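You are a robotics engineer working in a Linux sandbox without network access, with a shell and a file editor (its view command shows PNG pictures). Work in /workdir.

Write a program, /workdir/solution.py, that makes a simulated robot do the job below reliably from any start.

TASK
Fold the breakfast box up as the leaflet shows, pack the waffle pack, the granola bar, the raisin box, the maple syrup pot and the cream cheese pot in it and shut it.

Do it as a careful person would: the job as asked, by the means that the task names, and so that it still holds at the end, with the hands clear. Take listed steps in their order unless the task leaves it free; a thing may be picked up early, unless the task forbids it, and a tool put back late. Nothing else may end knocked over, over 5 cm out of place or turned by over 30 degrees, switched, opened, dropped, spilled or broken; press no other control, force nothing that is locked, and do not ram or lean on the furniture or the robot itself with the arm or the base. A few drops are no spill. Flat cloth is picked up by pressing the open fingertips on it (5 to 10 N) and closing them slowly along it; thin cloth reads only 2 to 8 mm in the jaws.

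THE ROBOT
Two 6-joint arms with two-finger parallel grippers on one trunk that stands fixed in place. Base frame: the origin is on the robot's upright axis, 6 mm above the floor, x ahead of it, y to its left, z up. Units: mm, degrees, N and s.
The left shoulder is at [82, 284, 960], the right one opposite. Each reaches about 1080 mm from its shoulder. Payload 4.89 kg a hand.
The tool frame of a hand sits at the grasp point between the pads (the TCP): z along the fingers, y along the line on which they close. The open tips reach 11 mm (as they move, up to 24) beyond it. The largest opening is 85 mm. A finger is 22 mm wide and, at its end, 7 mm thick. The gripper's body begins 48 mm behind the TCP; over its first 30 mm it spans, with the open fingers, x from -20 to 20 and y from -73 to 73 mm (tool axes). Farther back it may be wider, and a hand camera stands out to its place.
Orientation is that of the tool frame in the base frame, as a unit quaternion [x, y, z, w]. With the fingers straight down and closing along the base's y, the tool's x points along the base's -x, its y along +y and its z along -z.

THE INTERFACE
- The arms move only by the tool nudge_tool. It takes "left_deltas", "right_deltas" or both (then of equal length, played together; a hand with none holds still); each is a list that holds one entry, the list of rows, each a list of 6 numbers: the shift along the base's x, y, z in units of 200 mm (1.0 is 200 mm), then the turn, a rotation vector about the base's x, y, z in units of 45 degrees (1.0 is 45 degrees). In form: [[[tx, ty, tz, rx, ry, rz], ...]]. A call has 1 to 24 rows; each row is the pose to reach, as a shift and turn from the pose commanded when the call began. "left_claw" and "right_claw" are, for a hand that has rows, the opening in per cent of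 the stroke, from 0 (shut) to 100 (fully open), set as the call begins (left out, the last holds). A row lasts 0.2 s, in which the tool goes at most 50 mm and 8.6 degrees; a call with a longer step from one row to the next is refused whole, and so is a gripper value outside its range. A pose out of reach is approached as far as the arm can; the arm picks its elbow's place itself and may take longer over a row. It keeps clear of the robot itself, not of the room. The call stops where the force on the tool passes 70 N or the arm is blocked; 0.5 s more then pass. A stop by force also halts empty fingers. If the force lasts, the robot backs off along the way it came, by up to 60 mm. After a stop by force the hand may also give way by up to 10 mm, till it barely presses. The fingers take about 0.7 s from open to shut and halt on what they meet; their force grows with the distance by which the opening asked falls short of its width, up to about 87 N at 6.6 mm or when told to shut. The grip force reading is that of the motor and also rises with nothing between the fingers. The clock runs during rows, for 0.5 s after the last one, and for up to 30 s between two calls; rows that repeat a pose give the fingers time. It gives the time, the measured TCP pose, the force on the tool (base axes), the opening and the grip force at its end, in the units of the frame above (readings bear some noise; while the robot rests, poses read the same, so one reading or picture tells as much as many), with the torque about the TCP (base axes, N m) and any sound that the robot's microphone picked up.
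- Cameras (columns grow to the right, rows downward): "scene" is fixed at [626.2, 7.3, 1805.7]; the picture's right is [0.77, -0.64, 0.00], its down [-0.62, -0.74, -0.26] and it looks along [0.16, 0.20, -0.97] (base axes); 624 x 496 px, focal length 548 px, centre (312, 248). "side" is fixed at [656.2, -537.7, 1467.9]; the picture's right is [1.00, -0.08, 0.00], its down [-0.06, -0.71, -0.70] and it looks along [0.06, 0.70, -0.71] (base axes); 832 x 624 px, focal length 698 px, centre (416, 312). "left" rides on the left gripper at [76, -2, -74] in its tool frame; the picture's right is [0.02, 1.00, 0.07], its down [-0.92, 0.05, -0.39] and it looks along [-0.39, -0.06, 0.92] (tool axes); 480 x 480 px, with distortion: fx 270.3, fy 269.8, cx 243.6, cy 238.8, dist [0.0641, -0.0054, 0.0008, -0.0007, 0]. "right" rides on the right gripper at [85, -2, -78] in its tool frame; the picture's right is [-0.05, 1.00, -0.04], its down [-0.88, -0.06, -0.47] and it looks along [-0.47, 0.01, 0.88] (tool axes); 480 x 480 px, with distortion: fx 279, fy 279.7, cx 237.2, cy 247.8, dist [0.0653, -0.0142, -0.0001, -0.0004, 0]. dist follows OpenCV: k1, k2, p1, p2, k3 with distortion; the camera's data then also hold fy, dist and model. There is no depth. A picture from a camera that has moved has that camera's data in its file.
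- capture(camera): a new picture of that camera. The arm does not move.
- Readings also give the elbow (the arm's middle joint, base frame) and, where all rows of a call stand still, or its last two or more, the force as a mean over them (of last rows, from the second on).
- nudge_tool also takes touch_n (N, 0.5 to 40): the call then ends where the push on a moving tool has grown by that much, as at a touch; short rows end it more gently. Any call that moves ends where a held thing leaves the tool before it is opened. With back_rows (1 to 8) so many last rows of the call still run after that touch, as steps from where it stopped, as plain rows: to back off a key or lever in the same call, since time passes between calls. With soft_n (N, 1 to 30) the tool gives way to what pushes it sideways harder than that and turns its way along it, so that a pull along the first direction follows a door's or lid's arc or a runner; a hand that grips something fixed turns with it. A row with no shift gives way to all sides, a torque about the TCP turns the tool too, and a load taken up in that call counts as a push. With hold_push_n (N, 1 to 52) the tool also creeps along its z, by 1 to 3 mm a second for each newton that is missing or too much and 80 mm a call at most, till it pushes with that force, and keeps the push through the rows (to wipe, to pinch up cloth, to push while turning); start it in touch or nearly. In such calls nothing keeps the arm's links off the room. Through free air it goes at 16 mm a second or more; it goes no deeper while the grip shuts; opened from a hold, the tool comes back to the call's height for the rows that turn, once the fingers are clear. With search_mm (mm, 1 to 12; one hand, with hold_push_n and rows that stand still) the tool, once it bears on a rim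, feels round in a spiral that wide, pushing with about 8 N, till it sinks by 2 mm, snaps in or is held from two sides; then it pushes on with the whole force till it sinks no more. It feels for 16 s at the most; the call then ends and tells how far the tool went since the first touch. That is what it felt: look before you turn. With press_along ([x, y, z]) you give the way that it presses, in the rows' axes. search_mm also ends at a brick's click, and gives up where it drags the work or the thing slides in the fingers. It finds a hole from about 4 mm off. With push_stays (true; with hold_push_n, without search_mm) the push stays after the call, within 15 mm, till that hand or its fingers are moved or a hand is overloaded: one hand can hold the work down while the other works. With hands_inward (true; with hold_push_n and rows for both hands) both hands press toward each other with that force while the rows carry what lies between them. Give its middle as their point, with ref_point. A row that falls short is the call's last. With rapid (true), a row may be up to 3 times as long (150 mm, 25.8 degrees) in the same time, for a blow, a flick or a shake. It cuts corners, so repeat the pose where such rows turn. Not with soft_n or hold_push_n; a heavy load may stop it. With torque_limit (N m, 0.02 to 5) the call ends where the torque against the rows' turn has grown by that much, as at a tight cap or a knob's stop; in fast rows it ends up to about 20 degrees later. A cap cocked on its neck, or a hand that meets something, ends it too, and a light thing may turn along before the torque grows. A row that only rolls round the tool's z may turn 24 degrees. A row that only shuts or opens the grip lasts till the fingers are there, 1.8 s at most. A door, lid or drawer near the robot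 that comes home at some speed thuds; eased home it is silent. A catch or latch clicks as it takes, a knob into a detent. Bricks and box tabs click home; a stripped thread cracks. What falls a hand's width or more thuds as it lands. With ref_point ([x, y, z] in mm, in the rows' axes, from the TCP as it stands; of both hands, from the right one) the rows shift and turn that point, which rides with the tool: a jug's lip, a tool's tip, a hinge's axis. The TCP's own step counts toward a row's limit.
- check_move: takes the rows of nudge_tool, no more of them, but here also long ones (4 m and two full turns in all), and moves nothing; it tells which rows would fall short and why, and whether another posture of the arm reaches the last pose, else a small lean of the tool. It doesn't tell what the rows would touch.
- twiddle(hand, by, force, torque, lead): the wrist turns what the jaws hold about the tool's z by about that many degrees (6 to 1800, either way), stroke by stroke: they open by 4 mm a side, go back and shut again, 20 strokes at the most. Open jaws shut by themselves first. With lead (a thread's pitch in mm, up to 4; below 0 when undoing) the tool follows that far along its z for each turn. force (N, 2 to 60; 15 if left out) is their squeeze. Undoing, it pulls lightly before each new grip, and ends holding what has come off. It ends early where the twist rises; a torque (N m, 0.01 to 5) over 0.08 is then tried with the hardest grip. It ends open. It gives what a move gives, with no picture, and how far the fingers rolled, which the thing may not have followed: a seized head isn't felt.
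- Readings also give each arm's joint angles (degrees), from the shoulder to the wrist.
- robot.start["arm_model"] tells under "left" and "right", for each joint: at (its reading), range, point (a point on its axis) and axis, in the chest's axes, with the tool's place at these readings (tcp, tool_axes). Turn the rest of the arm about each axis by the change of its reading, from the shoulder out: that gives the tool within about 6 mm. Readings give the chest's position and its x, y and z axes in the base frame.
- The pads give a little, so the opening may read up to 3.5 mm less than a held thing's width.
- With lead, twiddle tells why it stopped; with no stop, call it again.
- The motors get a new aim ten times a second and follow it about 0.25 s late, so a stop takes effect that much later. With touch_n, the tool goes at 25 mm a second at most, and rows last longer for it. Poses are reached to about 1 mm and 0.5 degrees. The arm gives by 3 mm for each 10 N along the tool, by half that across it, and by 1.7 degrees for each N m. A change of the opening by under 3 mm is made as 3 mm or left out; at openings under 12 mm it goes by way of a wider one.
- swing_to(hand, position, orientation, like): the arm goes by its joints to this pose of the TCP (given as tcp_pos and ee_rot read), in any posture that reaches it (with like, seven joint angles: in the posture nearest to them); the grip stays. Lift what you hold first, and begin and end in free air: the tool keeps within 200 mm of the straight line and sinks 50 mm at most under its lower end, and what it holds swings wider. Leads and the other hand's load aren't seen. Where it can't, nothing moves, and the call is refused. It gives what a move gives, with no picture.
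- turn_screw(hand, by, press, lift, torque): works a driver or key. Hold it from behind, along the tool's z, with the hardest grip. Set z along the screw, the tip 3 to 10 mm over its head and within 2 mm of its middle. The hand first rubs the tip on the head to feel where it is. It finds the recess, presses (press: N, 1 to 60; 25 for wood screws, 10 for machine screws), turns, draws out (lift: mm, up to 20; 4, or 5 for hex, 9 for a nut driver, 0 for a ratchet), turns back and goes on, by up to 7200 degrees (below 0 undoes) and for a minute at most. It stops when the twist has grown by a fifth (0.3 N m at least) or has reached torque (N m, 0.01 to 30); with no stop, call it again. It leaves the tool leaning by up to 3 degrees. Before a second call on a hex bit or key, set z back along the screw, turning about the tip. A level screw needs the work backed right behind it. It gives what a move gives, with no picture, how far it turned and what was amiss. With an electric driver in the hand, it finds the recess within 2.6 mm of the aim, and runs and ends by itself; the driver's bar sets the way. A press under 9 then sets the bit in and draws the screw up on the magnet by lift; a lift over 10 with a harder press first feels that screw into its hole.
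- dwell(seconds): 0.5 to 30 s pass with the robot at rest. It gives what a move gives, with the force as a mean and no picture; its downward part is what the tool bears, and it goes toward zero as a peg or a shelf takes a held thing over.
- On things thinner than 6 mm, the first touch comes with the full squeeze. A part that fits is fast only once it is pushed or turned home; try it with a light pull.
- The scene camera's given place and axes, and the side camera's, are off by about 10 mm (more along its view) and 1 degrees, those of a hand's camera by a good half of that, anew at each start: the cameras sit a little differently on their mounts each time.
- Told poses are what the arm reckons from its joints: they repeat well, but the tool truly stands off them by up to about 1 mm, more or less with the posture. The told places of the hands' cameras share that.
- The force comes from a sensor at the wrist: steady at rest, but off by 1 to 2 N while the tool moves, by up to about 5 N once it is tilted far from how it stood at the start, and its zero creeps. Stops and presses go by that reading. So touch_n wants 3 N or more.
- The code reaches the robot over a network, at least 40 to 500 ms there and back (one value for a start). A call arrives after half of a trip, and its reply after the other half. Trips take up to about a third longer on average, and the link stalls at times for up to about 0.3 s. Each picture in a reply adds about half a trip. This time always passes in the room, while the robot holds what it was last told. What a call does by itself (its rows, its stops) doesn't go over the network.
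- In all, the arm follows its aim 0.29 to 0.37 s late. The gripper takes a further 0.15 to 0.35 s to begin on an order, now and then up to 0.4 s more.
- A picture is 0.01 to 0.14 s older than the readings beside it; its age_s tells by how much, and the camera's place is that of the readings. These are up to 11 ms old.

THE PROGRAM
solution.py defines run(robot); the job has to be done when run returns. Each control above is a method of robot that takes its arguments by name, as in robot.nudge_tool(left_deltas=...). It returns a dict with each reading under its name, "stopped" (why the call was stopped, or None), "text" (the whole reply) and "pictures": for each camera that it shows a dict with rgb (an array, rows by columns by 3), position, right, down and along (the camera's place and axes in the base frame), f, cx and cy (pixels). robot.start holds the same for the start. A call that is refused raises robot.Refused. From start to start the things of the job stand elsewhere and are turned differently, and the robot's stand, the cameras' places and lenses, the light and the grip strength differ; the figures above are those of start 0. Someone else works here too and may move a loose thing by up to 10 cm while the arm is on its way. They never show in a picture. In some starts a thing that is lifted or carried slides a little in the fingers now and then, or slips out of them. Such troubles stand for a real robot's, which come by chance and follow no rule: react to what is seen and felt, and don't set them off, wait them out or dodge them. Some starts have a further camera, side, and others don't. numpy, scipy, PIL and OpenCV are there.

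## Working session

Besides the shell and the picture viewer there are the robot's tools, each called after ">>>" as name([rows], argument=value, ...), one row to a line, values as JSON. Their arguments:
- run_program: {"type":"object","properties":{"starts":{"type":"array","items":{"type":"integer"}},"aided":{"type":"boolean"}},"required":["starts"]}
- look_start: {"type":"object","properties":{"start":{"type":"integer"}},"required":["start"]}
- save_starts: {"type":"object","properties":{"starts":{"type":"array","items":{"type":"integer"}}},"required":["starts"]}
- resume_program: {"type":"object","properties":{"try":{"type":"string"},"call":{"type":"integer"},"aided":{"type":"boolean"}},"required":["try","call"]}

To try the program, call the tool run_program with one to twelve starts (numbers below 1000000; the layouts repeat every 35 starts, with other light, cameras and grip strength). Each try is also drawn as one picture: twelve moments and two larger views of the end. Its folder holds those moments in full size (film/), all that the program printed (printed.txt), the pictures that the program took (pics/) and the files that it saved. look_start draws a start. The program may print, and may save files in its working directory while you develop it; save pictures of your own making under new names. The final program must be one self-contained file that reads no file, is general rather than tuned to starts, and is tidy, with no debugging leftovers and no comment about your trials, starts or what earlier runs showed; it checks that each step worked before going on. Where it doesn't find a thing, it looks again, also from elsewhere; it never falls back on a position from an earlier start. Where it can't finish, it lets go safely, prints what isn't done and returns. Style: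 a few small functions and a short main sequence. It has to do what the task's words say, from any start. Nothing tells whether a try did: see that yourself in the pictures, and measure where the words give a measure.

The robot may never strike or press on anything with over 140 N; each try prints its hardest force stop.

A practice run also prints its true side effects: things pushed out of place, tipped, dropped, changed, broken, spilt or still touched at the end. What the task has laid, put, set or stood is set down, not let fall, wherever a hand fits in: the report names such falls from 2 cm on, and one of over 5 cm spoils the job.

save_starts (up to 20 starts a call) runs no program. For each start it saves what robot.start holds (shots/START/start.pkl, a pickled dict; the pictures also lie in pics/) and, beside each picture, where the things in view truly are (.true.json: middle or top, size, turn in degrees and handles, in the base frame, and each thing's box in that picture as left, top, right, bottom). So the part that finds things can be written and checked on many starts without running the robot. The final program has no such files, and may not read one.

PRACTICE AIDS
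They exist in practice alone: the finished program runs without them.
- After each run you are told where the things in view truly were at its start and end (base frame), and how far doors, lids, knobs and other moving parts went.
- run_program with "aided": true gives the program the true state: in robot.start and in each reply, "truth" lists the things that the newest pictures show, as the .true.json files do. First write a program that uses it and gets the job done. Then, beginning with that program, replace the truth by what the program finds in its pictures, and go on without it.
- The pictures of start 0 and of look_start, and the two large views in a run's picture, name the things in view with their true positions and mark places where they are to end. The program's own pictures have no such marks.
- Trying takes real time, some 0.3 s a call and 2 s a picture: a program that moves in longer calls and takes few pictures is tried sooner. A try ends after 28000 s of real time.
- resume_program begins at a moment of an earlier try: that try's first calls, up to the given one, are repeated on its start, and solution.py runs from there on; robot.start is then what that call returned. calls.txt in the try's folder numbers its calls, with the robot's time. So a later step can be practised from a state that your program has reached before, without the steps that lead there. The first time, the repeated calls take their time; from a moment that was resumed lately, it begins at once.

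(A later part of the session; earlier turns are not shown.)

```bash
cd /workdir && ls && cat src/a_geometry.py src/b_box.py
```

```text
core.py
dbg.py
dev.py
e1.py
e2.py
e3.py
e4.py
e5.py
f1.py
f2.py
g1.py
g2.py
g3.py
g3_pinch.py
g3_shut.py
g4.py
lg
lib.py
lib2.py
lp
m.py
mont.py
mont2.py
ortho.py
parts.py
pics
runs
shots
solution.py
src
start0
t1.py
t2.py
t3.py
t4.py
t5.py
t6.py
t7.py
v
vis0.py
import cv2
import numpy as np
from scipy.ndimage import map_coordinates
from scipy.optimize import least_squares, minimize
from scipy.spatial.transform import Rotation

X, Y, Z = np.eye(3)
DOWN = Rotation.from_quat([0, 1, 0, 0])     # fingers down, closing along y, camera toward -x


class Failed(Exception):
    """A step that could not be done."""


# ---------------------------------------------------------------- geometry

def vec(*values):
    return np.array(values, float)


def turn(axis, degrees):
    return Rotation.from_rotvec(np.radians(degrees) * axis)


def polar(radius, degrees):
    return turn(Z, degrees).apply(radius * X)


def bearing(way):
    return np.degrees(np.arctan2(way[1], way[0]))


def attitude(camera, toward=0.0, lean=0.0):
    """Fingers down, the camera at one bearing and the wrist leaning toward another."""
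    return turn(polar(1, toward + 90), lean) * turn(Z, camera - 180) * DOWN


def fingertip(gap=0.0, finger=0):
    """Tool point between the tips, or at the inner edge of the +y or -y finger's tip."""
    return vec(0, finger * gap / 2, np.sqrt(57.15 ** 2 - (gap / 2 - 5.7) ** 2) - 32.85)


def arc(radius, angle, behind=1.8):
    """Point behind a panel that is raised by an angle, in its crease's frame (x leads out along the flat panel)."""
    return 1.5 * Z + turn(Y, -angle).apply((radius, 0, -behind))


class Frame:
    """A place and a heading on the table."""

    def __init__(self, origin, yaw=0.0):
        self.put(origin, yaw)

    def put(self, origin, yaw):
        self.origin, self.yaw, self.rot = vec(*origin), yaw, turn(Z, yaw)

    def world(self, points):
        return self.origin + np.asarray(points) @ self.rot.as_matrix().T

    def local(self, points):
        return (points - self.origin) @ self.rot.as_matrix()

    def child(self, x, y, yaw=0.0, z=0.0):
        return Frame(self.world((x, y, z)), self.yaw + yaw)


# ---------------------------------------------------------------- the box

def cut_blank():
    """Each panel's parent, crease (x, y, outward bearing) and outline on the flat blank; y leads to the lid."""
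    def band(parent, y0, y1, half0, half1):
        return parent, (0, y0, 90 * np.sign(y0)), [(-half0, y0), (half0, y0), (half1, y1), (-half1, y1)]

    panels = {"base": band(None, -91.5, 91.5, 101.5, 101.5),
              "front wall": band("base", -91.5, -144.6, 101.5, 101.5),
              "wall top": band("front wall", -144.6, -151.4, 98.5, 98.5),
              "inner wall": band("wall top", -151.4, -202.6, 98.5, 95.5),
              "back wall": band("base", 91.5, 144.6, 101.5, 101.5),
              "lid": band("back wall", 144.6, 317.8, 97, 97),
              "flap": band("lid", 317.8, 362.6, 92.5, 80.5)}
    side = [(101.5, -88.2), (154.5, -88.2), (154.5, 88.2), (101.5, 88.2)]
    ear = [(104.3, 88.2), (152.8, 88.2), (152.8, 128), (143, 148), (104.3, 148)]
    wing = [(97, 149), (106, 152.5), (114, 158.5), (124, 169), (133, 183), (142, 200), (142, 293), (97, 311.5)]
    for s, name in ((-1, "left"), (1, "right")):
        panels[f"{name} side"] = "base", (101.5 * s, 0, 90 - 90 * s), side * vec(s, 1)
        panels[f"{name} wing"] = "lid", (97 * s, 255, 90 - 90 * s), wing * vec(s, 1)
        for e, end in ((-1, "front"), (1, "back")):
            panels[f"{name} {end} ear"] = f"{name} side", (101.5 * s, 88.2 * e, 90 * e), ear * vec(s, e)
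    return panels


PANELS = cut_blank()


def dotted(outline, spacing=5.0):
    corners = np.array(outline, float)
    return np.vstack([np.linspace(a, b, int(np.linalg.norm(b - a) / spacing) + 1, endpoint=False)
                      for a, b in zip(corners, np.roll(corners, -1, 0))])


class Box(Frame):
    """Where the box lies, how far each crease is folded, and which panels are too loose to measure from."""

    def __init__(self, origin, yaw):
        super().__init__(origin, yaw)
        self.angles, self.loose = dict.fromkeys(PANELS, 0.0), set()

    def crease(self, name):
        return self.child(*PANELS[name][1])

    def faces(self, view):
        """The outline of that face of each panel which is turned to the camera."""
        placed, faces = {None: (Rotation.identity(), 0.0)}, {}
        for name, (parent, (x, y, outward), outline) in PANELS.items():
            rot, shift = placed[parent]
            pivot, bend = vec(x, y, 1.5), turn(polar(1, outward - 90), self.angles[name])
            placed[name] = rot, shift = rot * bend, shift + rot.apply(pivot - bend.apply(pivot))
            points, normal = rot.apply(np.insert(dotted(outline), 2, 1.5, axis=1)) + shift, rot.apply(Z)
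            faces[name] = points + 1.5 * normal * np.sign((self.local(view.eye) - points[0]) @ normal)
        return faces

    def shape(self, view):
        """The pixels that the box should cover."""
        mask = np.zeros(view.card.shape, np.uint8)
        for face in self.faces(view).values():
            cv2.fillPoly(mask, [view.project(self.world(face)).round().astype(np.int32)], 1)
        return cv2.morphologyEx(mask, cv2.MORPH_CLOSE, disc(5))

    def rim(self, view):
        """Points of the firm panels that should lie on the box's silhouette."""
        points = np.vstack([face for name, face in self.faces(view).items() if name not in self.loose])
        return points[view.sample(cv2.erode(self.shape(view), disc(2)), self.world(points), 0) == 0]
```

```bash
cd /workdir && cat src/c_vision.py src/d_food.py
```

```text
# ---------------------------------------------------------------- seeing

def disc(radius):
    return cv2.getStructuringElement(cv2.MORPH_ELLIPSE, (2 * radius + 1, 2 * radius + 1))


class View:
    """A picture at twice its size, with the teal card picked out; mount corrects the camera's told place."""

    def __init__(self, picture, mount=np.zeros(6)):
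        self.camera, self.mount, self.eye = picture, mount, vec(*picture["position"])
        self.rgb = cv2.resize(np.asarray(picture["rgb"], np.float32), None, fx=2, fy=2)
        red, green, blue = cv2.split(cv2.GaussianBlur(self.rgb, (0, 0), 1.2))
        teal = (green + blue) / 2 - red
        rough = ((np.minimum(green, 1.2 * blue) - red > 0.2 * green + 4) & (blue < 1.35 * green)).astype(np.uint8)
        halfway = teal > (cv2.dilate(teal, disc(5)) + cv2.erode(teal, disc(5))) / 2
        card = np.where(cv2.morphologyEx(rough, cv2.MORPH_GRADIENT, disc(3)), halfway, rough)
        self.card = cv2.morphologyEx(cv2.morphologyEx(card, cv2.MORPH_OPEN, disc(2)), cv2.MORPH_CLOSE, disc(5))
        self.bare = (self.card == 0) & (red > 60)
        self.distance = (cv2.distanceTransform(1 - self.card, cv2.DIST_L2, 5)
                         - cv2.distanceTransform(self.card, cv2.DIST_L2, 5))

    def project(self, points):
        c = self.camera
        axes = Rotation.from_rotvec(self.mount[3:], degrees=True).as_matrix() @ [c["right"], c["down"], c["along"]]
        x, y, depth = np.moveaxis((points - self.eye) @ axes.T + self.mount[:3], -1, 0)
        x, y = (np.clip(v / np.maximum(depth, 1), -1.2, 1.2) for v in (x, y))
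        k1, k2, p1, p2, k3 = c.get("dist", np.zeros(5))
        r = x * x + y * y
        k = 1 + r * (k1 + r * (k2 + r * k3)) + 2 * (p1 * y + p2 * x)
        return 2 * np.stack([(x * k + p2 * r) * c["f"] + c["cx"],
                             (y * k + p1 * r) * c.get("fy", c["f"]) + c["cy"]], -1) + 0.5

    def sample(self, image, points, outside):
        u, v = np.moveaxis(self.project(points), -1, 0)
        return map_coordinates(image, [v, u], order=1, cval=outside)

    def colours(self, grid):
        return cv2.remap(self.rgb, self.project(grid).astype(np.float32), None, cv2.INTER_LINEAR)


def grid(xs, ys, z=0.0):
    return np.stack(np.broadcast_arrays(xs[None, :], ys[:, None], z), -1)


def misfit(view, points):
    return np.minimum(abs(view.sample(view.distance, points, 99)), 20).mean(-1)


def search(box, view, span, swing):
    """Tries places and headings round the box's own, and moves it to the best."""
    rim, steps = box.rim(view)[::3], np.arange(-span, span + 1, 10.0)
    shifts, best = grid(steps, steps).reshape(-1, 1, 3), []
    for yaw in box.yaw + np.arange(-swing, swing + 1, 4.0):
        costs = misfit(view, Frame(box.origin, yaw).world(rim) + shifts)
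        best.append((costs.min(), yaw, box.origin + shifts[costs.argmin(), 0]))
    _, yaw, origin = min(best, key=lambda entry: entry[0])
    box.put(origin, yaw)


def fit(box, views, mounts=(), height=False):
    """Lays the box's rim on the card's edge, adjusting the mounts too; gives the share of the rim that agrees."""
    spread = np.tile([5, 5, 10, 0.6, 0.6, 0.6], len(mounts))

    def errors(values):
        box.put((*values[:2], values[2] if height else box.origin[2]), values[3])
        for mount, value in zip(mounts, values[4:].reshape(-1, 6)):
            mount[:] = value
        return np.concatenate([view.sample(view.distance, box.world(rim), 99) for view, rim in zip(views, rims)]
                              + [values[4:] / spread] * 8)

    for scale in (8, 3, 1.5):
        rims = [box.rim(view) for view in views]
        rims = [rim[abs(view.sample(view.distance, box.world(rim), 99)) < 5 * scale] for view, rim in zip(views, rims)]
        if sum(map(len, rims)) < 20:
            return 0.0
        start = np.concatenate([box.origin, [box.yaw], *mounts])
        found = least_squares(lambda d: errors(start + d - 1), np.ones(len(start)), diff_step=0.02,
                              loss="cauchy", f_scale=scale, max_nfev=25)
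        left = errors(start + found.x - 1)[:sum(map(len, rims))]
    return np.sum(abs(left) < 4) / sum(len(box.rim(view)) for view in views)


# ---------------------------------------------------------------- the food

BROWN, CREAM, GREY = (105, 55, 25), (235, 225, 200), np.full(3, 1 / 3, np.float32)
FOOD = {    # usual size, word on the label, its letters' height, the label's colour and its ink
    "waffle pack": ((100, 50, 20), "WAFFLES", 13, (230, 175, 70), BROWN),
    "granola bar": ((100, 32, 18), "GRANOLA", 12, (75, 150, 50), CREAM),
    "raisin box": ((50, 36, 18), "RAISINS", 7, (105, 55, 140), CREAM),
    "maple syrup pot": ((44, 44, 19), "MAPLE", 10, (175, 80, 25), CREAM),
    "cream cheese pot": ((44, 44, 19), "CHEESE", 10, (65, 125, 190), CREAM)}


class Item(Frame):
    """A piece of food: the middle of its top, the way its label reads, its size and how well it was seen."""

    def __init__(self, name):
        super().__init__((0, 0, 0))
        self.name, self.usual, self.round = name, vec(*FOOD[name][0]), name.endswith("pot")
        self.size, self.match = self.usual, 0.0

    def label(self, step):
        """The label, drawn with so many millimetres to a pixel."""
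        (length, width, _), word, letters, colour, ink = FOOD[self.name]
        image, text = np.zeros((4 * width, 4 * length), np.float32), np.zeros((100, 500), np.uint8)

        def patch(half, top, height):
            return image[int(4 * top):int(4 * (top + height)), int(2 * length - 4 * half):int(2 * length + 4 * half)]

        if self.round:
            patch(12, 10, 4)[:] = 0.5
        else:
            patch(length / 2, 0, 0.28 * width)[:] = 1
            patch(0.55 * width if length > 60 else 12, 0.09 * width, 0.14 * width)[:] = 0.6
        cv2.putText(text, word, (10, 80), cv2.FONT_HERSHEY_SIMPLEX if self.round else cv2.FONT_HERSHEY_TRIPLEX, 2.5, 1, 7)
        x, y, w, h = cv2.boundingRect(text)
        line = patch(14.7 if self.round else 0.402 * length, 0.53 * width - letters / 2, letters)
        line[:] = cv2.resize(text[y:y + h, x:x + w], line.shape[::-1])
        image = cv2.resize(cv2.GaussianBlur(image, (0, 0), 2 + 2 * step), (length // step, width // step))
        rows, columns = (8 // step, 6 // step) if self.round else (2 // step, 2 // step)
        return (colour + image[rows:-rows, columns:-columns, None] * (vec(*ink) - colour)).astype(np.float32)

    def likeness(self, image, label, step):
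        """How well each place in an image matches the label: as a whole, in its lettering and in its tint."""
        def detail(picture):
            return picture - cv2.GaussianBlur(picture, (0, 0), 5 / step)

        rows, columns, _ = label.shape
        seen, drawn = detail(cv2.GaussianBlur(image @ GREY, (0, 0), 0.7)), detail(label @ GREY)
        seen[::2, ::2] += 12        # keeps plain ground from matching anything
        whole, lettering = (cv2.matchTemplate(seen[top:], drawn[top:], cv2.TM_CCOEFF_NORMED) for top in (0, int(0.36 * rows)))
        tint = cv2.blur(image - (image @ GREY)[..., None], (columns, rows), anchor=(0, 0))[:len(whole), :len(whole[0])]
        wanted = label.mean((0, 1)) - label.mean()
        agreement = tint @ wanted / (np.linalg.norm(tint, axis=-1) * np.linalg.norm(wanted) + 1)
        return 0.3 * whole + 0.7 * np.minimum(whole, lettering + 0.1) - 0.5 * np.maximum(0.8 - agreement, 0)

    def candidates(self, view, middle, span, count):
        """The places and headings round a spot on the table that look most like the label."""
        label, steps, found = self.label(2), np.arange(-span, span + 1, 2.0), []
        for yaw in range(0, 360, 4):
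            scale = 1.035 if yaw % 8 else 0.965
            points = Frame(middle + self.usual[2] * Z, yaw).world(scale * grid(steps, -steps))
            _, score, _, (u, v) = cv2.minMaxLoc(self.likeness(view.colours(points), label, 2))
            found.append((score, points[v:v + len(label), u:u + len(label[0])].mean((0, 1)), yaw))
        best = []
        for entry in sorted(found, key=lambda entry: -entry[0]):
            if all(np.linalg.norm(entry[1] - other[1]) > 20 for other in best):
                best.append(entry)
        return best[:count]

    def measure(self, view, place, yaw):
        """Fits the label closely, from a rough place and heading of the top."""
        label = self.label(1)
        rows, columns, _ = label.shape
        points = grid(np.arange(columns) - (columns - 1) / 2, (rows - 1) / 2 - np.arange(rows))

        def mismatch(values):
            seen = view.colours(Frame((*values[:2], place[2]), values[2]).world(points * values[3] / 100))
            return -self.likeness(seen, label, 1)[0, 0]

        start = vec(*place[:2], yaw, 100)
        found = minimize(mismatch, start, method="Nelder-Mead", bounds=list(zip(start - 12, start + 12)),
                         options={"initial_simplex": start + 3 * np.eye(5, 4) - 1, "xatol": 0.1, "fatol": 1e-3})
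        return -found.fun, vec(*found.x[:2], place[2]), found.x[2], found.x[3] / 100
```

```bash
cd /workdir && cat src/e_hand.py src/y_dbg.py g4.py
```

```text
# ---------------------------------------------------------------- moving

class Hand:
    """One arm with its gripper and camera."""

    def __init__(self, robot, name, readings):
        self.robot, self.name, self.readings = robot, name, readings
        self.side = 1 if name == "left" else -1
        self.shoulder, self.mount, self.aim, self.clicks = vec(60, 420 * self.side, 960), np.zeros(6), self.pose(), 0

    def pose(self):
        return vec(*self.readings[self.name + "_tcp_pos"]), Rotation.from_quat(self.readings[self.name + "_ee_rot"])

    def force(self):
        return vec(*self.readings[self.name + "_contact_force"])

    def gap(self):
        return self.readings[self.name + "_finger_gap"]

    def where(self, frame, tip=fingertip()):
        position, rot = self.pose()
        return frame.local(position + rot.apply(tip))

    def posture(self, position, rot):
        """The reach that the arm has to spare at a pose, and its last joint's angle."""
        wrist = position - 242 * rot.apply(Z) - self.shoulder
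        across = polar(1, bearing(wrist) + self.side * np.degrees(np.arcsin(133 / np.hypot(*wrist[:2]))) + 90)
        ahead, seen = np.cross(rot.apply(Z), across), rot.inv().apply(across)
        spare = 817 - np.linalg.norm(wrist - (wrist @ across) * across - 100 * ahead / np.linalg.norm(ahead))
        return spare, np.degrees(np.arctan2(seen[0], seen[1]))

    def reaches(self, frame, *way, tip=fingertip()):
        postures = [self.posture(*pose) for pose in poses_of(frame, way, tip)]
        return all(spare > 6 and abs(roll) < 172 for spare, roll in postures)

    def follow(self, way, gap=None, step=45.0):
        """Goes straight through TCP poses."""
        poses, (p0, r0) = [], self.aim
        for p, r in way:
            twist = (r * r0.inv()).as_rotvec()
            count = int(max(np.linalg.norm(p - p0) / step, np.degrees(np.linalg.norm(twist)) / 8)) + 1
            poses += [(p0 + (p - p0) * t, Rotation.from_rotvec(twist * t) * r0) for t in np.arange(1, count + 1) / count]
            p0, r0 = p, r
        claw = {} if gap is None else {self.name + "_claw": float(np.clip(gap / 0.85, 0, 100))}
        for first in range(0, len(poses), 24):
            (p0, r0), part = self.aim, poses[first:first + 24]
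            rows = [[*(p - p0) / 200, *(r * r0.inv()).as_rotvec(degrees=True) / 45] for p, r in part]
            self.readings.update(self.robot.nudge_tool(**{self.name + "_deltas": [rows]}, **claw))
            text, self.aim, claw = self.readings["text"], part[-1], {}
            self.clicks += text.count("click")
            if self.readings["stopped"] or "out of reach" in text:
                self.aim = self.pose()
                lags = [np.linalg.norm(p - self.aim[0]) + 100 * (r * self.aim[1].inv()).magnitude() for p, r in part]
                if "left the tool" in text:
                    return self.follow(poses[first + np.argmin(lags):], gap, step)
                if lags[-1] > 5:
                    raise Failed(f"the {self.name} hand stopped: {self.readings['stopped'] or 'out of reach'}")

    def move(self, frame, *way, tip=fingertip(), **options):
        """Takes a point of the tool through (point, attitude) pairs given in a frame."""
        self.follow(poses_of(frame, way, tip), **options)

    def shift(self, by=0.0, **options):
        self.follow([(self.aim[0] + by, self.aim[1])], **options)

    def wait(self, seconds):
        self.readings.update(self.robot.dwell(seconds=seconds))
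        self.clicks += self.readings["text"].count("click")

    def grip(self, gap):
        self.shift(gap=gap)
        self.wait(0.5)
        return self.gap()

    def press(self, way, force, free, travel):
        """Feels forward until it pushes with a force more than the free reading."""
        for _ in range(int(travel / 2.5)):
            missing = force + (self.force() - free) @ way
            if abs(missing) < max(1.0, 0.08 * force):
                return
            self.shift(np.clip(missing / 3.5, -3, 3) * way)
        raise Failed(f"the {self.name} hand felt nothing to press on")

    def rise(self, by=25.0):
        """Goes straight up, off whatever it was pressing on."""
        self.follow([(self.pose()[0] + height * Z, self.aim[1]) for height in (1, 6, by)], step=15)
        if np.linalg.norm(self.pose()[0] - self.aim[0]) > 2:
            self.aim = self.pose()

    def fly(self, frame, point, rot, tip=fingertip(), height=100.0, **options):
        """Goes up, across and down to a point, rolling the way that the wrist allows."""
        (p0, r0), (p1, r1) = self.aim, *poses_of(frame, [(point, rot)], tip)
        over0, over1 = (vec(*p[:2], max(p[2], frame.origin[2] + height + 24)) for p in (p0, p1))
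        roll = self.posture(p1, r1)[1] - self.posture(p0, r0)[1]
        tilt = (r1 * (r0 * turn(Z, roll)).inv()).as_rotvec()
        across = [(over0 + (over1 - over0) * t, Rotation.from_rotvec(tilt * t) * r0 * turn(Z, roll * t))
                  for t in np.linspace(0, 1, 5)]
        self.follow(across + [(p1, r1)], **options)

    def view(self):
        return View(self.robot.capture(camera=self.name)["pictures"][self.name], self.mount)

    def look(self, point, distance=250.0, roll=0.0, lean=0):
        """Takes a picture with the fingers pointing at a spot, leaning as far as the reach calls for."""
        home, spot = bearing(self.shoulder - point), Frame(point)
        for lean in range(lean, 46, 5):
            rot = attitude(180 + roll, home, lean)
            if self.reaches(spot, (rot.apply(-distance * Z), rot)):
                break
        self.fly(spot, rot.apply(-distance * Z), rot)
        self.wait(0.5)
        return self.view()

    def park(self, table):
        self.fly(Frame((520, 450 * self.side, table)), 270 * Z, DOWN, height=270)


def poses_of(frame, way, tip):
    return [(frame.world(point) - (frame.rot * rot).apply(tip), frame.rot * rot) for point, rot in way]


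import builtins,json
np.set_printoptions(precision=1,suppress=True,linewidth=200)
LOG=open('log.txt','w')
def print(*a): builtins.print(*a,file=LOG,flush=True)
SH={'back wall':'BW','lid':'LID','left back ear':'lbe','left lid wing':'lw','right back ear':'rbe','right lid wing':'rw','left side':'LS','lid flap':'flap','right side':'RS','left front ear':'lfe','right front ear':'rfe','front wall':'FW','wall top':'WT','inner wall':'IW'}
PIV={'back wall':(0,91.5),'front wall':(0,-91.5),'left side':(-101.5,0),'right side':(101.5,0)}
class Spy:
    def __init__(s,robot):
        global SPY
        SPY=s; s.r=robot; s.start=robot.start; s.Refused=robot.Refused; s.T={}; s.n=0; s.shown={}; s.now={}; s.note(robot.start,'start')
    def note(s,r,name):
        if r.get('truth'):
            s.now={t['name']:t for t in r['truth']}; s.T.update(s.now)
            if name in('capture','start'): open('truth.jsonl','a').write(json.dumps([s.n,s.T,list(s.now)])+'\n')
        ex=[l for l in r['text'].split('\n') if l and not l.startswith(('time','left_','right_','chest')) and 'joints allow' not in l and 'stops so far' not in l]
        if ex and name in('nudge_tool','dwell','swing_to'): print('   !',s.n,*[e[:170] for e in ex])
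    def __getattr__(s,name):
        def f(**k):
            r=getattr(s.r,name)(**k); s.n+=1; s.note(r,name); return r
        return f
def true_box(z):
    bx=SPY.T['breakfast box']; A=[(0,0)];P=[bx['centre'][:2]]
    for n,p in PIV.items():
        t=SPY.now.get('breakfast box '+n)
        if t: A.append(p);P.append(t['pivot'][:2])
    A=np.array(A,float)@[1,1j];P=np.array(P)@[1,1j]
    w=((P-P.mean())*np.conj(A-A.mean())).sum()+4000*np.exp(1j*np.radians(bx['yaw'])); w/=abs(w); c=P.mean()-w*A.mean()
    return Frame((c.real,c.imag,z),np.degrees(np.angle(w)))
def err(box):
    if 'breakfast box' not in SPY.T: return f'at{box.origin} {box.yaw:.1f}'
    t=true_box(SPY.T['breakfast box']['centre'][2]-1.5); return f'err{box.origin-t.origin} {box.yaw-t.yaw:.1f}'
def log(tag,h=None,fr=None,tip=fingertip()):
    b=SPY.T.get('breakfast box',{})
    st={SH[n[14:]]:round(t['now']) for n,t in sorted(SPY.now.items()) if 'now' in t}
    if b: st['box']=tuple(int(v) for v in (*b['centre'],b['yaw'],b['tilt']))
    st={k:v for k,v in st.items() if np.max(abs(np.array(SPY.shown.get(k,0))-v))>1}
    a=' '.join(f'{k}={v}'.replace(' ','') for k,v in st.items()); SPY.shown.update(st)
    s=f'{h.name[0]}{h.where(fr,tip)} F{fr.rot.inv().apply(h.force()).round().astype(int)} g{h.gap():.0f}' if h else ''
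    print(' '.join(f'{SPY.n} {tag} {s} | {a}'.split()).replace('[ ','['))
def run(robot):
    robot=Spy(robot); rd=dict(robot.start); L,R=Hand(robot,'left',rd),Hand(robot,'right',rd)
    scene=View(rd['pictures']['scene']); box=Box((790,170,740),16); search(box,scene,260,60); fit(box,[scene])
    R.park(740)
    views=[L.look(box.world((0,80,0))+vec(dx,0,0),260,roll,lean) for dx,roll,lean in ((-50,-90,0),(0,0,25),(-50,90,0))]
    L.park(740)
    views+=[R.look(box.world((0,0,0))+vec(dx,0,0),260,roll,lean) for dx,roll,lean in ((-50,-60,0),(0,30,25),(-50,120,0))]
    q=fit(box,views,[L.mount,R.mount],True); log(f'fit {q:.2f} {err(box)} {L.mount} {R.mount}')
    for p in ((760,-250),(940,-250),(940,-20),(760,-20)): R.look(vec(*p,740),260)
    for n in ('waffle pack','granola bar','raisin box','maple syrup pot','cream cheese pot'):
        if n in SPY.T:
            try: R.look(vec(*SPY.T[n]['centre']),110,30)
            except Failed as e: print(n,e)
    R.park(740); robot.capture(camera='scene')
```

```bash
cd /workdir && cat f1.py f2.py g1.py; echo ------; cat g3_pinch.py; echo ------; cat g3_shut.py; echo -----; tail -30 runs/028_start0/solution.py; cat lg lp dev.py
```

```text
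def hold(hand, frame, x, y, rot, force=40.0):
    hand.fly(frame, (x, y, 12), rot, gap=0)
    free = hand.force()
    hand.move(frame, ((x, y, -2), rot), step=6)
    for share in (.6, 1, 1):
        hand.shift((hand.force() - free - share * force * Z) / (4, 4, 2.5), step=5)
    log('hold', hand, frame)

def release(hand):
    hand.follow([(hand.pose()[0] + Z, hand.aim[1])], step=4)

def rise(hand, frame, height=110):
    hand.shift((height - hand.where(frame)[2]) * Z)

def arc(radius, angle, behind=1.8):
    return vec(0, 0, 1.5) + turn(Y, -angle).apply((radius, 0, -behind))

def scoop(hand, crease, width, side, push=12):
    tip, rot = fingertip(85, side), attitude(90 * side, 0, 3)
    hand.fly(crease, (width + 7, 0, 8), rot, tip=tip, gap=85, height=80)
    free = hand.force()
    felt = lambda a: crease.rot.inv().apply(hand.force() - free) @ turn(Y, -a).apply(X)
    hand.move(crease, ((width + 7, 0, -1.5), rot), tip=tip); log('down', hand, crease, tip)
    for radius in np.arange(width + 1, width - 14, -2.0):
        hand.move(crease, ((radius, 0, -1.5), rot), tip=tip, step=3)
        if felt(0) > 6: break
    radius += (felt(0) - push) / 4
    hand.move(crease, ((radius, 0, -1.5), rot), tip=tip); log('push', hand, crease, tip)
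    for a in range(0, 36, 6):
        radius += np.clip((felt(a) - push) / 4, -1, 1)
        hand.move(crease, (arc(radius, a + 6), rot), tip=tip, step=2)
        if a in (6,24): log('arc', hand, crease, tip)
    hand.move(crease, ((width + 10, 0, 30), rot), tip=tip); log('off', hand, crease, tip)

def fold(hand, crease, width, side, angle):
    scoop(hand, crease, width, side)
    tip = fingertip(85, side)
    at = lambda a: (arc(width - np.interp(a, [5, 45, 70], [3, 7, 11]), a), attitude(90 * side, 0, np.interp(a, [50, 120], [15, 25])))
    hand.move(crease, ((width + 10, 0, 1), at(0)[1]), *[at(a) for a in np.linspace(1, angle, 20)], tip=tip)
    asked = angle
    for _ in range(4):
        x, _, z = hand.where(crease, tip)
        asked += angle - np.degrees(np.arctan2(z - 1.5, x))
        hand.move(crease, at(min(asked, angle + 16)), tip=tip)
        hand.wait(2); log('dwell', hand, crease, tip)
    hand.move(crease, *[at(a) for a in (angle, 120, 90, 65)], (at(65)[0] + 40 * Z, at(65)[1]), tip=tip); log('rel', hand, crease, tip)

def drag(hand, box, goal, x, y, camera):
    rot = attitude(camera)
    hand.fly(box, (x, y, 25), rot, gap=40, height=80)
    hand.shift(gap=0); hand.wait(.5); log('grip', hand, box)
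    way = [Frame(box.origin + (goal.origin - box.origin) * t, box.yaw + (goal.yaw - box.yaw) * t) for t in np.linspace(0, 1, 12)]
    hand.follow([(f.world((x, y, 25+24)), f.rot * rot) for f in way]); log('drag', hand, goal)
    hand.shift(gap=40); rise(hand, goal); log('free', hand, goal)

def ear(hand, box, s, e, angle=147):
    hinge = lambda a: box.child(101.5 * s, 88.2 * e, 90 * e + s * e * a)
    pose = lambda a, side: (hinge(a).world((33, 0, 36 + 24)), hinge(a).rot * attitude(side))
    side = min((0, 180), key=lambda c: max(abs(hand.twist(*pose(a, c))) for a in range(0, angle + 10, 10)))
    hand.fly(hinge(0), (33, -8 * s * e, 36), attitude(side), gap=50, height=80)
    hand.follow([pose(0, side)], gap=0); hand.wait(.5); log('grip', hand, box)
    hand.follow([pose(a, side) for a in np.linspace(0, 90, 13)])
    hand.follow([pose(a, side) for a in np.linspace(90, angle, 9)]); log('ear', hand, box)
    hand.wait(7)
    hand.follow([pose(a, side) for a in np.linspace(angle, 88, 9)])
    hand.shift(gap=25); rise(hand, box, 80); log('ear rel', hand, box)

def park(hand, box):
    s = 1 if hand.name == 'left' else -1
    hand.fly(Frame(box.origin), (-60, s * 230, 170), attitude(180))
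def front(hand, box):
    crease = box.child(0, -91.5, -90)      # x outward, y = box x
    under = attitude(-90, -50, 45)
    spot = lambda a, r, n, y: arc(r, a, n) + y * Y
    hand.fly(crease, spot(0, 90, 25, -135), under, gap=0)
    hand.move(crease, *[(spot(a, 90, 25 - a * .25, -88), under) for a in np.linspace(0, 75, 12)]); log('75', hand, box)
    hand.move(crease, (spot(30, 100, 25, -88), under)); log('rel', hand, box)
    y=-25
    rot = lambda lean: attitude(-90, 0, lean)
    hand.move(crease, ((115, y, 45), rot(25))); log('behind', hand, box)
    hand.move(crease, *[(spot(a, 88, 6, y), rot(25 - (a-30) * .2)) for a in np.linspace(30, 90, 10)]); log('90', hand, box)
    top = lambda a, r, n: arc(r, a, n) + vec(-1, y, 53)
    for a0 in (90, 110, 130,150,170,190,210):
        hand.move(crease, *[(top(a, 35, np.interp(a, [90, 180], [6, 3])), rot(max(0,13 - (a - 90) / 7))) for a in np.linspace(a0 + 5, a0 + 20, 4)]); log(f'roll {a0+20}', hand, box)
    hand.robot.capture(camera='right')
    for a in (240,250,260,270):
        hand.move(crease, (top(a, 35, 3+(a-230)*.25), rot(0)),step=3); log(f'roll {a}', hand, box)
    hand.robot.capture(camera='right')
def run(robot):
    robot=Spy(robot); rd=dict(robot.start); L,R=Hand(robot,'left',rd),Hand(robot,'right',rd)
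    z=734.1; box=true_box(z)
    hold(L,box,50,-15,attitude(180,90,25))
    fold(R,box.child(-101.5,-50,180),53,1,150)
    release(L); park(L,box)
    box=true_box(z); goal=Frame((640,246,z),3)
    drag(R,box,goal,-50,-90); box=true_box(z)
    hold(R,box,-25,0,attitude(180,-100,25))
    fold(L,box.child(101.5,30,0),53,1,150)
    box=true_box(z)
    ear(L,box,1,1); 
    ear(L,box,-1,1)
    release(R); park(R,box)
    hold(L,box,-10,25,attitude(180,100,25))
    box=true_box(z)
    ear(R,box,1,-1); 
    ear(R,box,-1,-1)
    park(R,box); release(L)
    hold(L,box,15,25,attitude(180,95,22))
    front(R,true_box(z))
------
def run(robot):
    robot=Spy(robot); rd=dict(robot.start); L,R=Hand(robot,'left',rd),Hand(robot,'right',rd)
    z=734.1; R.wait(7); box=true_box(z); hand=R; log('s',R,box)
    crease = box.child(-25, -91.5, -90)
    rot = lambda lean: attitude(-90, 0, lean)
    top = lambda a, r, n: arc(r, a, n) + vec(-1, 0, 53)
    R.aim=(crease.world(top(230,35,3))+24*Z,crease.rot*rot(0))
    hand.move(crease, *[(top(a, 35, 3), rot(0)) for a in (210,190,170)],((-25,0,100),rot(0))); log('rel',R,box)
    G=44; tip=fingertip(G)
    def on(a,u,r): return arc(r,a,-u), rot(90-a)
    hand.move(crease, on(53,16,80),tip=tip,gap=G); log('over',R,box,tip)
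    hand.move(crease, on(53,16,62),tip=tip,step=6); log('on',R,box,tip)
    hand.move(crease, on(60,16,48),tip=tip,step=6); log('on',R,box,tip)
    hand.move(crease, on(75,20,45),on(90,20,42),tip=tip,step=6); log('up',R,box,tip)
    hand.move(crease, on(90,20,28),tip=tip,step=4); log('dn',R,box,tip)
    release(L); rise(L,box)
    for g,r in ((36,20),(30,9)):
        hand.move(crease, on(90,g/2-2,r),tip=fingertip(g),gap=g,step=3); log('pinch',R,box,fingertip(g)); print(rd['right_grip_force'],rd['right_finger_gap'])
    hand.move(crease, on(90,3.4,10),gap=0,step=3); log('pinch',R,box); print(rd['right_grip_force'],rd['right_finger_gap'])
    hand.wait(2); log('w',R,box); print(rd['right_grip_force'],rd['right_finger_gap'])
    hand.shift(gap=40); log('open',R,box); rise(R,box,75); log('free',R,box)
    hand.move(crease, on(90,5,65),gap=0)
    for zz in (54,48,42,36):
        hand.move(crease, on(90,5,zz),step=3); log('top',R,box)
    hand.wait(3); log('top',R,box)
    rise(R,box); log('free',R,box)
    robot.capture(camera='left')
------
def run(robot):
    robot=Spy(robot); rd=dict(robot.start); L,R=Hand(robot,'left',rd),Hand(robot,'right',rd)
    z=734.1; R.wait(.5); box=true_box(z); hand=L
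    crease = box.child(0, 91.5, 90)
    rot = lambda lean: attitude(90, 0, lean)
    lid = lambda a, r, n: arc(r, 90+a, n) + 53.1*Z
    tip=fingertip(85,-1)
    def at(a):
        p=lid(a,72,np.interp(a,[0,60,90],[4.5,1,1])); return p,rot(min(48,np.degrees(np.arccos((2.5-p[0])/85))))
    hand.move(crease,(lid(0,80,45),rot(48))); hand.shift(gap=85); hand.wait(.5); log('open',hand,box,tip)
    for a0,a1 in ((0,10),(10,20),(20,40),(40,60)):
        hand.move(crease,*[at(a) for a in np.linspace(a0,a1,5)],tip=tip); log(f'lid {a1} {hand.where(box,fingertip(85,1))}',hand,box,tip)
    ra=attitude(180,-90,50)
    R.shift(18*Z,step=5); R.aim=R.pose(); log('up',R,box); R.move(box,((0,-125,72),ra)); log('R away',R,box)
    hand.move(crease,at(72),tip=tip); log(f'72 {hand.where(box,fingertip(85,1))}',hand,box,tip)
    for y,zz in ((-105,80),(-92,74),(-80,71)):
        R.move(box,((0,y,zz),ra),step=5); log('tuck',R,box)
    robot.capture(camera='right')
    for a in (75,78):
        hand.move(crease,at(a),tip=tip,step=2); log(f'{a} {hand.where(box,fingertip(85,1))}',hand,box,tip)
    R.move(box,((0,-120,70),ra),((0,-120,35),ra),((0,-101,35),ra)); log('back',R,box)
    for a in (82,86,90,93):
        hand.move(crease,at(a),tip=tip,step=2); log(f'{a} {hand.where(box,fingertip(85,1))}',hand,box,tip)
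    robot.capture(camera='right')
    hand.wait(7); hand.shift(vec(0,15,15)); rise(hand,box,200); log('free',hand,box); R.wait(10); log('w',R,box)
    robot.capture(camera='side')
    R.shift(vec(0,-20,0)); hold(R,Frame(box.world((0,0,53)),box.yaw),0,-65,attitude(180,-90,20),25); release(R); rise(R,box,200); R.wait(10); log('w',R,box)
    robot.capture(camera='right')
-----
    top=Frame(box.world((0,0,53)),box.yaw)
    hold(R,top,0,-84,attitude(180,-90,50),20); box=true_box(z); crease = box.child(0, 91.5, 90)
    grip=lambda a: (arc(160,a,-24)+vec(0,92,0), turn(Y,-a)*attitude(180,0,55))
    hand.fly(crease,*grip(0),gap=40); hand.shift(gap=0); hand.wait(.5); log('grip',hand,box)
    for a in (10,20,40,65):
        hand.move(crease,*[grip(b) for b in np.linspace(a-10,a,4)]); log(f'bw {a}',hand,box)
    hand.wait(5); robot.capture(camera='side')
    hand.move(crease,*[grip(b) for b in np.linspace(65,25,8)]); hand.shift(gap=40); rise(hand,box,200); log('rel',hand,box)
    rot = lambda lean: attitude(90, 0, lean)
    hand.fly(crease,(280,0,35),rot(55),gap=0,height=200); hand.move(crease,((205,0,35),rot(55))); log('behind',hand,box)
    hand.move(crease,*[(arc(205,a,np.interp(a,[25,70],[15,6])),rot(55-(a-20)/7)) for a in np.linspace(20, 90, 12)]); log('90', hand, box)
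    lid = lambda a, r, n: arc(r, 90+a, n) + 53.1*Z
    for a0 in (0,20,40,50):
        a1=a0+(20 if a0<40 else 10)
        hand.move(crease,*[(lid(a,145-a/9,np.interp(a,[0,90],[6,2])),rot(45-a*.3)) for a in np.linspace(a0,a1,5)[1:]]); log(f'lid {a1}',hand,box)
    release(R); R.move(box,((0,-140,70),attitude(180,-90,50))); log('R away',R,box)
    hand.move(crease,(lid(75,137,2),rot(25))); hand.wait(7); log('75',hand,box)
    hand.move(crease,(lid(35,137,2),rot(30))); hand.wait(2); log('rel',hand,box)
    hand.move(crease,((40,0,150),rot(30)),((40,0,40),rot(30))); log('beh',hand,box)
    robot.capture(camera='side')
    hand.move(crease,((7,0,40),rot(30)),step=8); log('backing',hand,box)
    tip=fingertip(85,-1); v=attitude(180)
    def cradle(a,y): return (0,y,56.1+(91.5-y-85)*np.tan(np.radians(90-a))),v
    R.fly(box,(0,-110,190),v,tip=tip,gap=85,height=190); log('over',R,box,tip)
    for a,y in ((50,-105),(60,-105),(70,-105),(71,-90),(72,-79),(75,-79),(78,-80),(82,-84),(86,-90),(89,-110),(91,-110),(92,-110)):
        R.move(box,cradle(a,y),tip=tip,step=6); log(f'cr {a} L{box.rot.inv().apply(L.force())}',R,box,tip)
        if a==72: robot.capture(camera='side')
    R.wait(7); rise(R,box,150); log('free',R,box); R.wait(3); log('w',R,box)
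    hand.move(crease,((40,0,40),rot(30)),step=8); log('unback',hand,box); R.wait(5); log('w',R,box)
    robot.capture(camera='side')
#!/bin/bash
cat $(ls -d /workdir/runs/*|tail -1)/log.txt
#!/bin/bash
# lp n cols scale : montage of the last n pictures of the last run
cd /workdir; python3 m.py v/a.png $2 $3 $(ls $(ls -d runs/*|tail -1)/pics/*.png | tail -$1)
import time,os,glob,json,sys
exec(''.join(open(f).read() for f in sorted(glob.glob('src/[a-w]*.py'))))
from vis0 import loadpic
from ortho import load
np.set_printoptions(precision=1,suppress=True,linewidth=200)
def survey_data(d):
    fs=[f for f in sorted(glob.glob(d+'/pics/*.png')) if '000_' not in f]
    T=json.loads(open(d+'/truth.jsonl').readlines()[-1])[1]
    M={'left':np.zeros(6),'right':np.zeros(6),'scene':np.zeros(6)}
    vs=[View(loadpic(f),M[f.split('_')[-1][:-4]]) for f in fs]
    B=T['breakfast box']; b=Box((*B['centre'][:2],(B['centre'][2]+sum(B['foot_top_z']))/3-1.5),B['yaw'])
    fit(b,vs[:6],[M['left'],M['right']])
    return b,vs,T
```

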